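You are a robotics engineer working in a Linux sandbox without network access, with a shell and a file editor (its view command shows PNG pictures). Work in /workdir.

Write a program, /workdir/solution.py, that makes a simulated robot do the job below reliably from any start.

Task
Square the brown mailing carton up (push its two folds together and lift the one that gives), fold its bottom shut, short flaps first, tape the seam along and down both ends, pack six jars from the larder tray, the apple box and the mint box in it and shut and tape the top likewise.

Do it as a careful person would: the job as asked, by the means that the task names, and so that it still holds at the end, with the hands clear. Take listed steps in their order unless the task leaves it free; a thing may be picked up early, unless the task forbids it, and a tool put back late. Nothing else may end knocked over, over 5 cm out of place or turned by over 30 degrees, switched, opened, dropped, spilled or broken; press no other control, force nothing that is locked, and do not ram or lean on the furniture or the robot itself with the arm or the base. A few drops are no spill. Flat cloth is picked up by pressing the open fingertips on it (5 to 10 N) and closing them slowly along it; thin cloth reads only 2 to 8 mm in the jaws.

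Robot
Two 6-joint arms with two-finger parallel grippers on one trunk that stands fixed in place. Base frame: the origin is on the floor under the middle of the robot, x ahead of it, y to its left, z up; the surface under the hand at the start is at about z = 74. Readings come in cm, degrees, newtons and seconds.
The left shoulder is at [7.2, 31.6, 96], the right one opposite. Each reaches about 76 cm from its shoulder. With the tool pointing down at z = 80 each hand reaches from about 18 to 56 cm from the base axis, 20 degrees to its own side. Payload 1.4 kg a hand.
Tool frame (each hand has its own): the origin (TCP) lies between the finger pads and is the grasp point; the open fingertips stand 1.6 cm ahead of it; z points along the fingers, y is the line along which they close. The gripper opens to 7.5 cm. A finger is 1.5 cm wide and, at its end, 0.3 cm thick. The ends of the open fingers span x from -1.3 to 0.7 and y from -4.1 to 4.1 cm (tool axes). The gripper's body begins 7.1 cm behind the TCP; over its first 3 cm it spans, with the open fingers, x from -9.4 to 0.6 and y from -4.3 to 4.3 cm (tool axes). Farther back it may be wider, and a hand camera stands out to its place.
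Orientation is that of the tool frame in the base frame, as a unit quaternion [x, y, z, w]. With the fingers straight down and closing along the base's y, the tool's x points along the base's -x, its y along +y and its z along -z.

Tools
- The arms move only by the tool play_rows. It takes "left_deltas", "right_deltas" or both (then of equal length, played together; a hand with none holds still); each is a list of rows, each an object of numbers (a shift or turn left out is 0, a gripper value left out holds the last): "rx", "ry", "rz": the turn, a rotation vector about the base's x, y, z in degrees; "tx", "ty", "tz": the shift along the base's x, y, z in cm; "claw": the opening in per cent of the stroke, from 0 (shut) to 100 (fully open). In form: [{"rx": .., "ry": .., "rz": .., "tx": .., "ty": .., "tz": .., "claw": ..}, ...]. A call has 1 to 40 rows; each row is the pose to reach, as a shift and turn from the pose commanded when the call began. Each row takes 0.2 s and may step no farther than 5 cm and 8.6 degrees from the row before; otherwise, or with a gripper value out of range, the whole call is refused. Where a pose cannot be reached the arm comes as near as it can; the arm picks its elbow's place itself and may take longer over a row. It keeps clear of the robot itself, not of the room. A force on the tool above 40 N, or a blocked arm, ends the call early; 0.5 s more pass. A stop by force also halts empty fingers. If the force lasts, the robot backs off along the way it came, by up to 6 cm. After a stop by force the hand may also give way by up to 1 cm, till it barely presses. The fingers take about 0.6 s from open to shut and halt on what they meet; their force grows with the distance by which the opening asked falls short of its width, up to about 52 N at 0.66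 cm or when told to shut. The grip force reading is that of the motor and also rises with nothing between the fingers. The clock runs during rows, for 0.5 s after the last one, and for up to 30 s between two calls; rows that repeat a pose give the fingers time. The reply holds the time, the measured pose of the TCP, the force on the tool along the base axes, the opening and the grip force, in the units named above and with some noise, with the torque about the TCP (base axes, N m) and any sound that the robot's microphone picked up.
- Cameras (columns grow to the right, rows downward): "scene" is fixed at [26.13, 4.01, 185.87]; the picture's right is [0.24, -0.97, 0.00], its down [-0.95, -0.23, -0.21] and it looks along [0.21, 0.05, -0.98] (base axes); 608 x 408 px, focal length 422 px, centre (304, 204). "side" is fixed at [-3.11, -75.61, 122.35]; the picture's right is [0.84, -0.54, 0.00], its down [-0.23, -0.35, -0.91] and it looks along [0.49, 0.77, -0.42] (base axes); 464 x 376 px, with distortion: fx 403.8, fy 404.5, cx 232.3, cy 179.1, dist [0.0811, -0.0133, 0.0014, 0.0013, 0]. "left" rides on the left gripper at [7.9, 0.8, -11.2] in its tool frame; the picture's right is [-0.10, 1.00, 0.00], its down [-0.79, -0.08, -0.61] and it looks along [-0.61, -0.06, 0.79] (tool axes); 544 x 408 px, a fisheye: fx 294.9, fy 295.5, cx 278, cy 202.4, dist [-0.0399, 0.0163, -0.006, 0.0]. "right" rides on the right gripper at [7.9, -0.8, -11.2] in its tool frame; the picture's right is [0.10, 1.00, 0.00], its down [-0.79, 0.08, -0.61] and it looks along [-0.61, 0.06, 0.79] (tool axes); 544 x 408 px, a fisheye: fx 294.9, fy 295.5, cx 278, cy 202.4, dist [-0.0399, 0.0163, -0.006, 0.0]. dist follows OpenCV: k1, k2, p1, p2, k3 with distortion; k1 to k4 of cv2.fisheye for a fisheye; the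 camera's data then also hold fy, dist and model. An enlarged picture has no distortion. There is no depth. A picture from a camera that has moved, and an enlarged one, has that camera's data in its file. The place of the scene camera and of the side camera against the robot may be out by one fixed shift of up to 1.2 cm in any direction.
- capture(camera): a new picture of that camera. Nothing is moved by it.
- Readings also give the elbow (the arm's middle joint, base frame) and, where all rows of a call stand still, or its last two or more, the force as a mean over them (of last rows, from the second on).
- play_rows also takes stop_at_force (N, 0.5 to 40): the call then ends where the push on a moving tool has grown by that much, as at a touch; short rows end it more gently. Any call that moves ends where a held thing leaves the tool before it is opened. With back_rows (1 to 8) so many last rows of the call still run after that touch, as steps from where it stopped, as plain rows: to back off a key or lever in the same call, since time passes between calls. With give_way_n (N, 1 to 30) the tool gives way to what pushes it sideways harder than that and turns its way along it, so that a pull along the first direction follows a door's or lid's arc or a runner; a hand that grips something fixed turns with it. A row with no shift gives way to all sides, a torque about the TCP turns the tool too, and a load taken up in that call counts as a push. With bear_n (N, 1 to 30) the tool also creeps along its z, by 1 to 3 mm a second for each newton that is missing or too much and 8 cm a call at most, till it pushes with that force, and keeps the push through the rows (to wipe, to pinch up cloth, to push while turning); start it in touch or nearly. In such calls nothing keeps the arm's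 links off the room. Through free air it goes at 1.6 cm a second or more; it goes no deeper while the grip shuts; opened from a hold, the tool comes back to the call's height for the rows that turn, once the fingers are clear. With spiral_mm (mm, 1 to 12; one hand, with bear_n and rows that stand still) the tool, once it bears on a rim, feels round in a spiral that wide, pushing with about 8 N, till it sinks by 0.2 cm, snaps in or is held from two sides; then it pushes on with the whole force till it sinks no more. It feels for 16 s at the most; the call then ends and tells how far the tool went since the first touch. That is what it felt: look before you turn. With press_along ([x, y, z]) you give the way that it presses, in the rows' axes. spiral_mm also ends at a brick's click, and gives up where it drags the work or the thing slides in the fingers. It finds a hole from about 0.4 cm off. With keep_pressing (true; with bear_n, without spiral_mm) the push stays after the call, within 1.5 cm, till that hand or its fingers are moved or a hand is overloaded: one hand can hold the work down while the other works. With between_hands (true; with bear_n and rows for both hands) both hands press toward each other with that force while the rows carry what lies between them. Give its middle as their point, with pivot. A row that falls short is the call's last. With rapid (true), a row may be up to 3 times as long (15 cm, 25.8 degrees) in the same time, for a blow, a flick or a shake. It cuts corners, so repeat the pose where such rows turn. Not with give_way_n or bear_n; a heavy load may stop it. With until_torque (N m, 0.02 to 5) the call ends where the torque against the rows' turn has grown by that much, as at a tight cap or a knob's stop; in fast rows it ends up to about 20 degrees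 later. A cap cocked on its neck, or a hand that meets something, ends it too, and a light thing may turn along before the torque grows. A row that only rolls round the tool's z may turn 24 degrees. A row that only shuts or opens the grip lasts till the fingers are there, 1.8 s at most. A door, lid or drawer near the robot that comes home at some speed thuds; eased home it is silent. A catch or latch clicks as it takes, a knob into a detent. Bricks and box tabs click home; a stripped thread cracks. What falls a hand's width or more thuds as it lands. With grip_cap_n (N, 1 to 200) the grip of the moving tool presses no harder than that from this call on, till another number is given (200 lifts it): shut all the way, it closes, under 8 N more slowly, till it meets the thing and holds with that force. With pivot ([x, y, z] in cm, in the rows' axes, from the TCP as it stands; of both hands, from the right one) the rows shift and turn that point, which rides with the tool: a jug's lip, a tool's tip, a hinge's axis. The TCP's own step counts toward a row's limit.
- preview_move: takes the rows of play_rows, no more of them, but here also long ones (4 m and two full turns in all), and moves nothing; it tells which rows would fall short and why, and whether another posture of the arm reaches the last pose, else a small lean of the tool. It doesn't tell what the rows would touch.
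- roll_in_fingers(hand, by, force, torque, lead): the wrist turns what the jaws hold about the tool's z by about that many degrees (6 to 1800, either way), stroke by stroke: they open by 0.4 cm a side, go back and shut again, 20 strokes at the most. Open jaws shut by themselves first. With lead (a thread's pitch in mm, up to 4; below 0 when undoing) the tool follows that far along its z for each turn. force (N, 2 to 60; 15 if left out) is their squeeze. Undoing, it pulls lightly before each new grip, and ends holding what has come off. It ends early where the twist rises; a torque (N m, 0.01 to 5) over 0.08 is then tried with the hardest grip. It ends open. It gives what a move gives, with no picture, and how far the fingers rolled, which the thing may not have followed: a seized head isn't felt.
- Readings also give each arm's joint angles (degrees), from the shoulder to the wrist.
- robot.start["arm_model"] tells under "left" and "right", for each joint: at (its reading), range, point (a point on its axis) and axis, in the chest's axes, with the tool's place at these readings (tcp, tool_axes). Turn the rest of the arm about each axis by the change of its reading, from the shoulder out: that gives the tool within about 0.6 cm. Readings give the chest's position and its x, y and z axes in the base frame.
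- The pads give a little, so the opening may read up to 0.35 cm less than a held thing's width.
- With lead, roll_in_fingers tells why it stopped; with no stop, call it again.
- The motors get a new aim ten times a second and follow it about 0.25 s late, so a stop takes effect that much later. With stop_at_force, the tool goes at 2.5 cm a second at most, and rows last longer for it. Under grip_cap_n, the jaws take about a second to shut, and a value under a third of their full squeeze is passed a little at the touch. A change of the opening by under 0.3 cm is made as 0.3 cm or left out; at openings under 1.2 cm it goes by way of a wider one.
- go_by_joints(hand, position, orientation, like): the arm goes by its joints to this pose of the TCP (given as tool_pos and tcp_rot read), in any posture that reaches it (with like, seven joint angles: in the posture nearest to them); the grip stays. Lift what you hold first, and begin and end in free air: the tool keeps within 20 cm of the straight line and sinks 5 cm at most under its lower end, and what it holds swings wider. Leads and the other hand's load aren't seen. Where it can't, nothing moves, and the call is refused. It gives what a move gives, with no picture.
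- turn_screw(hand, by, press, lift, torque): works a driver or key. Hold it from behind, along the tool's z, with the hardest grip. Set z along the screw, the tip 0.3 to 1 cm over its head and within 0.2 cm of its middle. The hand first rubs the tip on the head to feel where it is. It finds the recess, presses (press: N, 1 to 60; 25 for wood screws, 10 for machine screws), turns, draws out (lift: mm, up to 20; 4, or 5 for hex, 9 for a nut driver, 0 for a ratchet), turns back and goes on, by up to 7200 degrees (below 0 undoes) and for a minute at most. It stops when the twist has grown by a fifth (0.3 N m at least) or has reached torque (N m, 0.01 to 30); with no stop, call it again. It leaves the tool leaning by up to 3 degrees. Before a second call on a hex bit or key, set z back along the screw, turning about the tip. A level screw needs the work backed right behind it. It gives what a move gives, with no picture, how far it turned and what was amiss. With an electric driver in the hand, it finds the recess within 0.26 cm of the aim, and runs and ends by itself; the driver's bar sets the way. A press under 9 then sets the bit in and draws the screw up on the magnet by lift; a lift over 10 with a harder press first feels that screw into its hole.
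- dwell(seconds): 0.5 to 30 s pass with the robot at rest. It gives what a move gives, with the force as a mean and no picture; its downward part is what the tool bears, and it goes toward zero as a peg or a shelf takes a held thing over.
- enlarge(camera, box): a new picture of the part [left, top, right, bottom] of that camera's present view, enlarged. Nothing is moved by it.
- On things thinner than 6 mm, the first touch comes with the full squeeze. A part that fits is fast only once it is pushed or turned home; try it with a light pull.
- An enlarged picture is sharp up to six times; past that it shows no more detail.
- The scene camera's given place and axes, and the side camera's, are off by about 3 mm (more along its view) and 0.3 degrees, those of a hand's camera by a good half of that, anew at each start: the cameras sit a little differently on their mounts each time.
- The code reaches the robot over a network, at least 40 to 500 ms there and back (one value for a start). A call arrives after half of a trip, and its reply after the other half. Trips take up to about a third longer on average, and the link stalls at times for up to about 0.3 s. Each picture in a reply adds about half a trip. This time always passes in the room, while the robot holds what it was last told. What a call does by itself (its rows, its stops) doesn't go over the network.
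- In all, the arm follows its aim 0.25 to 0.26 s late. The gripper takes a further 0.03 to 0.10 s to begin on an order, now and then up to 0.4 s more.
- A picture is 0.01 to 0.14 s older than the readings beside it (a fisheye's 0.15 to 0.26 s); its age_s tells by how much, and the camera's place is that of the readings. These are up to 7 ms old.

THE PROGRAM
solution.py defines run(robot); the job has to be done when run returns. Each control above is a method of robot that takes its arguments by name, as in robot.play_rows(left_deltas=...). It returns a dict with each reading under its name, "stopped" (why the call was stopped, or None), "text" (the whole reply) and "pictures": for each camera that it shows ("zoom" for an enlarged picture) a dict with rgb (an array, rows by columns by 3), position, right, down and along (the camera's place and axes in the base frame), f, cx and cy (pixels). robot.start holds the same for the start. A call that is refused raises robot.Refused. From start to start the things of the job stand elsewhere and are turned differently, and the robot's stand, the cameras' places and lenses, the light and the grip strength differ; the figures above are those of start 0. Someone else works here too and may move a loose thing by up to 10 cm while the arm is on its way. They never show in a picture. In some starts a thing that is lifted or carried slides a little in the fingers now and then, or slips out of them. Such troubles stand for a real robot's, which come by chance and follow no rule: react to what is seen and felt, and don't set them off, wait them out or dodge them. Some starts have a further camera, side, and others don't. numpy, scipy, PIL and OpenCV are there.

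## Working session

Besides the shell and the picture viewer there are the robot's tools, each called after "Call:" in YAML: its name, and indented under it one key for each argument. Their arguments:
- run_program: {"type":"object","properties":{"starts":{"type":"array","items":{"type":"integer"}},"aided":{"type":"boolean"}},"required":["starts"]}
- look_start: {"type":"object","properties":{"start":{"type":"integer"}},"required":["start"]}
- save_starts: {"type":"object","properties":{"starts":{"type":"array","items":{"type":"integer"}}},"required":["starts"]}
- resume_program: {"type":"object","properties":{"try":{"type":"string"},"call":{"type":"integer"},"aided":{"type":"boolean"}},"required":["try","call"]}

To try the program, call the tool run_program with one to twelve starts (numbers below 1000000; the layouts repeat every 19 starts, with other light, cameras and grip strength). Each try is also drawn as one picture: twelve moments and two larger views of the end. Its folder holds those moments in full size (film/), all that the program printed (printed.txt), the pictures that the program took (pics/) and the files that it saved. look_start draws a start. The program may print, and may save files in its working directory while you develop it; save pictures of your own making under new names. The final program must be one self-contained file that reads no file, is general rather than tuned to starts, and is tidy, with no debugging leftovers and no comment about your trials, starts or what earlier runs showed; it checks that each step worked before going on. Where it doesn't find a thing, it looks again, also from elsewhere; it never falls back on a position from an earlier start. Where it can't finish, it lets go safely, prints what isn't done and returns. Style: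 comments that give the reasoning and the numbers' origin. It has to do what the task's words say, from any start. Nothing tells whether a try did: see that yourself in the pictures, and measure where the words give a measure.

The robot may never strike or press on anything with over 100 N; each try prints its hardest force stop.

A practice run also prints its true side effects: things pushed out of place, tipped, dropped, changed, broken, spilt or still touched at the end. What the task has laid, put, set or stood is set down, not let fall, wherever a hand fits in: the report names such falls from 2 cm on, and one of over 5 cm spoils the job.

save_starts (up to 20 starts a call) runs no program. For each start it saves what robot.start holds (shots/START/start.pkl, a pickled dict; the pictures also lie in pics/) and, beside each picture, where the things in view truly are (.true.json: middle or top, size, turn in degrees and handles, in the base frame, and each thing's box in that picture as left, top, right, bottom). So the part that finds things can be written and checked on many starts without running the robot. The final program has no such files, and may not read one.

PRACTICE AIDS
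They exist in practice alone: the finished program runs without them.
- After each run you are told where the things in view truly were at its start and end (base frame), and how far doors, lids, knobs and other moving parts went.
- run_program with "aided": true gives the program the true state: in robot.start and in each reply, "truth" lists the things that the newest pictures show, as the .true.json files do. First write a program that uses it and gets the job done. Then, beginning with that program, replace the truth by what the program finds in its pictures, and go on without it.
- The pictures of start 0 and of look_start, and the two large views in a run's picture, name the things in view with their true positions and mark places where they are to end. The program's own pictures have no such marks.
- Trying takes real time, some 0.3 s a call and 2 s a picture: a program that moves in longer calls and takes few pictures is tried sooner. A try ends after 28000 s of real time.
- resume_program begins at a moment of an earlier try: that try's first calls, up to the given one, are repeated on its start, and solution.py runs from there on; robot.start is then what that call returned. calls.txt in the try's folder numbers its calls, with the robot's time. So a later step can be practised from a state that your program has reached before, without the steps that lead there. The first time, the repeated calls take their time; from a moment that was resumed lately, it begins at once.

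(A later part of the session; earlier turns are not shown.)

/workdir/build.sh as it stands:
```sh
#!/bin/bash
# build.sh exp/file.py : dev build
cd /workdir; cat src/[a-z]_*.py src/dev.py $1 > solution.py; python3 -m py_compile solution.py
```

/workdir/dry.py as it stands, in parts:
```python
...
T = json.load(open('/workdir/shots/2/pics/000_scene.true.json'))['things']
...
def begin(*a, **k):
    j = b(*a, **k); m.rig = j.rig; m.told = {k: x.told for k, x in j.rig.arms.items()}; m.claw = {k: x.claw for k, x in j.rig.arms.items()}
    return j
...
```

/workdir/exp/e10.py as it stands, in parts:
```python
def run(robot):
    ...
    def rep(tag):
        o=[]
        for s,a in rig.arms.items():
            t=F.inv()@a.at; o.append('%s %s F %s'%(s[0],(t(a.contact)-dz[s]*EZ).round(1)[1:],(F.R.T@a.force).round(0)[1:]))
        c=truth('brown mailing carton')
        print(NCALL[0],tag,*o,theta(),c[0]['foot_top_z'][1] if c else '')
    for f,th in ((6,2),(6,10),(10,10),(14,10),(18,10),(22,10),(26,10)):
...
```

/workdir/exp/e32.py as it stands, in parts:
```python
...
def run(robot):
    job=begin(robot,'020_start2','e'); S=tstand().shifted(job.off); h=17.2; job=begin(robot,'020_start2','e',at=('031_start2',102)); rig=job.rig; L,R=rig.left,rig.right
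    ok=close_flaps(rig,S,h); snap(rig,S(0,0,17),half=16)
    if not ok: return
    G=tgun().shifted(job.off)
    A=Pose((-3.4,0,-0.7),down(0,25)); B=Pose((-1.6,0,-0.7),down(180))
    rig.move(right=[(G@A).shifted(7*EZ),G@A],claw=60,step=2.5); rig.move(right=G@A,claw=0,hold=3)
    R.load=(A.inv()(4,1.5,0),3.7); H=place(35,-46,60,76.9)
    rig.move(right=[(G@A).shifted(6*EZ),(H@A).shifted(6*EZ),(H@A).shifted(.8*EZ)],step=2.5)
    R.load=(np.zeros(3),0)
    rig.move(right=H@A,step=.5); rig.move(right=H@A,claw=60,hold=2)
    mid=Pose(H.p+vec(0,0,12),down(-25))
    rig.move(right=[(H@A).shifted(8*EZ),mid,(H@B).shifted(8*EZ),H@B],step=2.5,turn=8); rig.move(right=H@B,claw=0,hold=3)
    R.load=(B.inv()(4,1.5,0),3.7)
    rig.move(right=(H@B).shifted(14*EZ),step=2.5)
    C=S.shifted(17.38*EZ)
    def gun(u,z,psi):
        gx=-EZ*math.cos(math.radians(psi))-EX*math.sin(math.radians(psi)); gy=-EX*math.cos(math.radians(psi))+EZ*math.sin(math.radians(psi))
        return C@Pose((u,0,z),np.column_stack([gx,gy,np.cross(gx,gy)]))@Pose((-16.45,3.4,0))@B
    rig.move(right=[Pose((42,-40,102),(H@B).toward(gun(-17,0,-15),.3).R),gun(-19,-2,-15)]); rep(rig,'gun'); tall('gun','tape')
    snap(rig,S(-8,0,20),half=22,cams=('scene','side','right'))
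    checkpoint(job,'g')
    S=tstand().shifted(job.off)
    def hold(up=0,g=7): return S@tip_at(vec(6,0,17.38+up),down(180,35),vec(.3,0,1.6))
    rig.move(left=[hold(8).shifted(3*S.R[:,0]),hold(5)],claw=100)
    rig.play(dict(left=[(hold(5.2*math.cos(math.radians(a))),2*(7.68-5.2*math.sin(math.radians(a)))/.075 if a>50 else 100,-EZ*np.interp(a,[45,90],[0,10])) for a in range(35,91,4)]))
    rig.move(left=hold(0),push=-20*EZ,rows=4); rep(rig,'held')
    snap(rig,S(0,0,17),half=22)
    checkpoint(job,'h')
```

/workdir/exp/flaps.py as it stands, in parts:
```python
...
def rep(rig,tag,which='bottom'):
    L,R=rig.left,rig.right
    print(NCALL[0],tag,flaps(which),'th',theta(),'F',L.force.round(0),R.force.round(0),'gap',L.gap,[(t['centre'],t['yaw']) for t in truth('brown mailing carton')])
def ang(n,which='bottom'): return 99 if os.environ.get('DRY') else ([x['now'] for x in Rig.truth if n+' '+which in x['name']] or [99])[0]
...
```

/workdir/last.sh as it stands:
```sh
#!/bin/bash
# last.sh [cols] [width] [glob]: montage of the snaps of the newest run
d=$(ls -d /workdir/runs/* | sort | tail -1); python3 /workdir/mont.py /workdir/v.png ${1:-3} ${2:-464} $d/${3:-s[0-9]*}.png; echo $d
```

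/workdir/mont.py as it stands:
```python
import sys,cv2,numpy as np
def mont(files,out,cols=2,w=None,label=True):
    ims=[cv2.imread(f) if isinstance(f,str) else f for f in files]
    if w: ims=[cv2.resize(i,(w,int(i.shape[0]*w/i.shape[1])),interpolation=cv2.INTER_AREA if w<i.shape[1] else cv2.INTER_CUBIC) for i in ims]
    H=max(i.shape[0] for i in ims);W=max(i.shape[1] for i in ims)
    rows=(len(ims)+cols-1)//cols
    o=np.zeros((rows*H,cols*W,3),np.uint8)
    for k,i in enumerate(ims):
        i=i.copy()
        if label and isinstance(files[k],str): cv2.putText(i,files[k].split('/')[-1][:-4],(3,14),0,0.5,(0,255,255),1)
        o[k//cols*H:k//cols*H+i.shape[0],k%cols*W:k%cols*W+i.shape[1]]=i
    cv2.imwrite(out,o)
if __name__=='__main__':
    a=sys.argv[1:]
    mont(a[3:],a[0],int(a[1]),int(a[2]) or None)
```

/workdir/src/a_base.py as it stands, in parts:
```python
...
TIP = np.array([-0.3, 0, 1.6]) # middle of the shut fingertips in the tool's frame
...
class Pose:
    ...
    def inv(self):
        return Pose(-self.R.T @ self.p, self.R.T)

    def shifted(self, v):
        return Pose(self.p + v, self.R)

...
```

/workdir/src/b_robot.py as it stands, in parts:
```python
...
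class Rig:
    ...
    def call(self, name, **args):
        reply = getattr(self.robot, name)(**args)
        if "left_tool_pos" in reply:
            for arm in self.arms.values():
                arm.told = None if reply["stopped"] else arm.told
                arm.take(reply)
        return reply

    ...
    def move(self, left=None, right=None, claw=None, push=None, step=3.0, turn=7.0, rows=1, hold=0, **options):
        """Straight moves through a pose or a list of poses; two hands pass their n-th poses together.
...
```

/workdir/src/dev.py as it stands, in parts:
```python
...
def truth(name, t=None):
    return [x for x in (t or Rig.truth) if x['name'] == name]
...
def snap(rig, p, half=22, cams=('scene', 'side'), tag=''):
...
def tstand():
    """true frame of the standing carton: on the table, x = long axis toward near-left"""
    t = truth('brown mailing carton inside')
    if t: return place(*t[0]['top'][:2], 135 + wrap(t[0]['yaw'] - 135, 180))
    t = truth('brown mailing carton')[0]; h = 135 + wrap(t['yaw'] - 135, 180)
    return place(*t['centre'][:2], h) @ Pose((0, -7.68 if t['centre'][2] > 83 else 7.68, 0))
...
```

```bash
cd /workdir
cat exp/flaps.py > exp/e35.py; cat >> exp/e35.py <<'E'
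def run(robot):
    job=begin(robot,'020_start2','e',at=('037_start2',107)); rig=job.rig; L,R=rig.left,rig.right
    def r(tag):
        S=tstand().shifted(job.off); rep(rig,tag); print('    R tip',S.inv()(R.at(.3,0,1.6)),'err',S.R.T@(R.at(TIP)-R.aim(TIP)),'L tip',S.inv()(L.at(.3,0,1.6)),'grip',L.grip,[(t['tilt'],t['foot_top_z']) for t in truth('brown mailing carton')])
    r('start')
    for cap in (20,10,5,2):
        rig.move(left=L.aim,claw=0,hold=1,grip_cap_n=cap); r('cap %d'%cap)
    rig.call('dwell',seconds=2); r('dwell')
    snap(rig,tstand()(0,0,17),half=14,cams=('side','right','left'))
    rig.move(left=L.aim,claw=1.3/.075,hold=1,grip_cap_n=200); r('1.3')
    rig.call('dwell',seconds=2); r('dwell')
    snap(rig,tstand()(0,0,17),half=14,cams=('side','right','left'))
E
./build.sh exp/e35.py && python3 dry.py
```

```text
dry time 10
```

Call:
resume_program:
  try: "037_start2"
  call: 107
  aided: true

```text
start 2: the program ran to its end; ended at 225 s after 13 calls; force stops 0; side effects: pc carton back bottom is still touched; pc carton left bottom is still touched; picture: runs/040_start2/film.png
truly, at the start (base frame, cm): brown mailing carton middle [42.4, 0.3, 74.2], turned -110.0 degrees; jar middle [57.4, 30.7, 77.7], turned -90.0 degrees; brown mailing carton inside top [38.4, 1.7, 81.8], turned -110.0 degrees; jar middle [57.4, 22.3, 77.7], turned -81.0 degrees; jar middle [49.5, 30.7, 77.7], turned -81.0 degrees; jar middle [49.5, 22.3, 77.7], turned -99.0 degrees; jar middle [41.6, 30.7, 77.7], turned -99.0 degrees; jar middle [41.6, 22.3, 77.7], turned -90.0 degrees; apple box middle [43.8, -51.8, 77.6], turned -102.0 degrees; mint box middle [56.1, -49.3, 77.6], turned -58.0 degrees; brown mailing carton back bottom flap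 middle [29.1, -10.8, 75.1], turned to 0.0 degrees (shut 90.0, open 0.0); brown mailing carton back wall middle [37.1, -13.8, 75.1], turned to 178.0 degrees (shut 90.0, open 0.0); brown mailing carton right bottom flap middle [28.2, -14.2, 74.4], turned to -0.0 degrees (shut 90.0, open 0.0); brown mailing carton right wall middle [35.9, -17.1, 74.4], turned to 2.0 degrees (shut 90.0, open 0.0); brown mailing carton back top flap middle [45.2, -16.8, 75.1], turned to 0.0 degrees (shut 90.0, open 0.0); brown mailing carton right top flap middle [43.6, -19.9, 74.4], turned to -0.0 degrees (shut 90.0, open 0.0)
truly, at the end (base frame, cm): brown mailing carton middle [36.5, -9.2, 86.3], turned -50.0 degrees; jar middle [57.4, 30.7, 77.7], turned -90.0 degrees; brown mailing carton inside top [42.3, -4.3, 90.6], turned -50.0 degrees; jar middle [57.4, 22.3, 77.7], turned -81.0 degrees; jar middle [49.5, 30.7, 77.7], turned -81.0 degrees; jar middle [49.5, 22.3, 77.7], turned -99.0 degrees; jar middle [41.6, 30.7, 77.7], turned -99.0 degrees; jar middle [41.6, 22.3, 77.7], turned -90.0 degrees; apple box middle [43.8, -51.8, 77.6], turned -102.0 degrees; mint box middle [56.1, -49.3, 77.6], turned -58.0 degrees; brown mailing carton back bottom flap middle [45.8, -1.7, 93.2], turned to 60.3 degrees (shut 90.0, open 0.0); brown mailing carton left bottom flap middle [37.6, 1.2, 90.8], turned to 90.4 degrees (shut 90.0, open 0.0); brown mailing carton right bottom flap middle [47.2, -9.9, 91.0], turned to 88.4 degrees (shut 90.0, open 0.0); brown mailing carton left wall middle [35.2, 4.2, 86.4], turned to 88.8 degrees (shut 90.0, open 0.0); brown mailing carton back wall middle [48.4, 0.5, 86.5], turned to 91.2 degrees (shut 90.0, open 0.0); brown mailing carton front bottom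 flap middle [36.5, -9.2, 95.0], turned to 0.5 degrees (shut 90.0, open 0.0)
truly, parts that move: brown mailing carton back bottom flap turns from 90 (shut) to 0 (open) degrees: 0 at the start, 0 to 65.7 on the way, 60.3 at the end; brown mailing carton back wall turns from 90 (shut) to 0 (open) degrees: 178 at the start, 91.2 to 178 on the way, 91.2 at the end; brown mailing carton right bottom flap turns from 90 (shut) to 0 (open) degrees: -0 at the start, -0 to 103.9 on the way, 88.4 at the end; brown mailing carton right wall turns from 90 (shut) to 0 (open) degrees: 2 at the start, 2 to 88.4 on the way, 88.4 at the end; brown mailing carton back top flap turns from 90 (shut) to 0 (open) degrees: 0 at the start, 0 to 0 on the way, 0 at the end; brown mailing carton right top flap turns from 90 (shut) to 0 (open) degrees: -0 at the start, -0 to -0 on the way, -0 at the end; brown mailing carton left bottom flap turns from 90 (shut) to 0 (open) degrees: 87 at the start, 87 to 90.9 on the way, 90.4 at the end; brown mailing carton left wall turns from 90 (shut) to 0 (open) degrees: 88.4 at the start, 88.4 to 88.8 on the way, 88.8 at the end
107 start B=65 F=1 L=90 R=89 th 88.6 F [-0.  0.  1.] [-2. -1.  3.] gap 0.31 [([37.0, -8.8, 86.4], -48.0)]
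    R tip [-4.26 -3.41 19.83] err [-0.09 -0.03 -0.16] L tip [ 6.54 -7.21 17.45] grip 13.8 [(89, [81.6, 91.2])]
108 cap 20 B=66 F=0 L=90 R=89 th 88.6 F [-0.  0.  2.] [2. 2. 5.] gap 0.31 [([37.0, -8.8, 86.4], -48.0)]
    R tip [-4.16 -3.37 19.84] err [ 0.01  0.01 -0.15] L tip [ 6.55 -7.16 17.39] grip 19.5 [(89, [81.6, 91.2])]
109 cap 10 B=66 F=0 L=90 R=89 th 88.6 F [ 0. -2.  1.] [2. 2. 5.] gap 0.31 [([37.0, -8.8, 86.4], -48.0)]
    R tip [-4.23 -3.45 19.84] err [ 0.01  0.01 -0.15] L tip [ 6.47 -7.21 17.43] grip 12.5 [(89, [81.6, 91.2])]
110 cap 5 B=65 F=0 L=90 R=89 th 88.6 F [ 1. -3.  2.] [2. 1. 4.] gap 0.31 [([36.9, -8.9, 86.4], -48.0)]
    R tip [-4.16 -3.51 19.86] err [ 0.01  0.01 -0.13] L tip [ 6.51 -7.27 17.41] grip 6.4 [(89, [81.6, 91.2])]
111 cap 2 B=65 F=0 L=90 R=89 th 88.6 F [-1.  1.  3.] [2. 2. 6.] gap 0.34 [([36.9, -8.9, 86.4], -48.0)]
    R tip [-4.16 -3.51 19.86] err [ 0.01  0.01 -0.13] L tip [ 6.5  -7.28 17.41] grip 6.5 [(89, [81.6, 91.2])]
112 dwell B=65 F=0 L=90 R=89 th 88.6 F [-0.  0.  3.] [2. 1. 4.] gap 0.34 [([36.9, -8.9, 86.4], -48.0)]
    R tip [-4.16 -3.51 19.85] err [ 0.01  0.01 -0.15] L tip [ 6.48 -7.28 17.44] grip 6.4 [(89, [81.6, 91.2])]
[115] T : C [36.9, -8.9, 86.4] yaw -48 tilt 89; backB=65; backW=91; frontB=0; leftB=90; leftW=89; rightB=89
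116 1.3 B=61 F=0 L=91 R=88 th 88.8 F [-2.  0.  6.] [2. 1. 5.] gap 1.29 [([36.5, -9.2, 86.3], -50.0)]
    R tip [-3.93 -4.22 19.88] err [-0.   -0.07 -0.11] L tip [ 6.59 -7.41 17.77] grip 0.1 [(89, [81.5, 91.2])]
117 dwell B=60 F=0 L=90 R=88 th 88.8 F [-2.  1.  6.] [1. 1. 4.] gap 1.29 [([36.5, -9.2, 86.3], -50.0)]
    R tip [-3.94 -4.23 19.88] err [-0.01 -0.08 -0.11] L tip [ 6.58 -7.4  17.78] grip 0.0 [(89, [81.5, 91.1])]
[120] T : C [36.5, -9.2, 86.3] yaw -50 tilt 89; backB=60; backW=91; frontB=0; leftB=90; leftW=89; rightB=88
```

```bash
cd /workdir && ./last.sh 3 544
```

```text
/workdir/runs/040_start2
```

View /workdir/v.png

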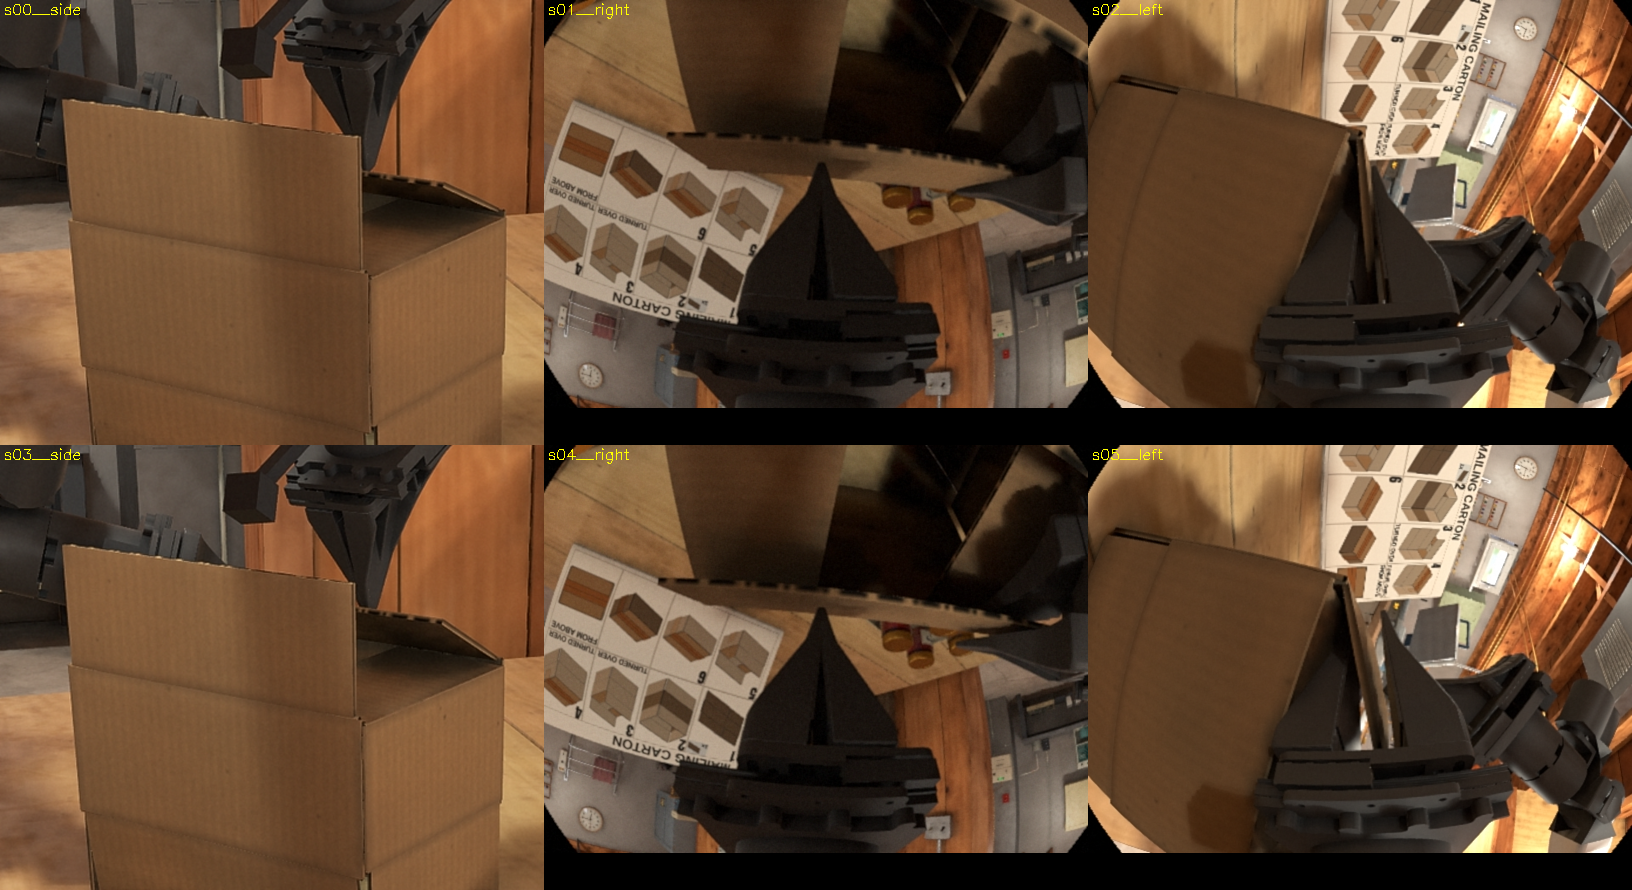

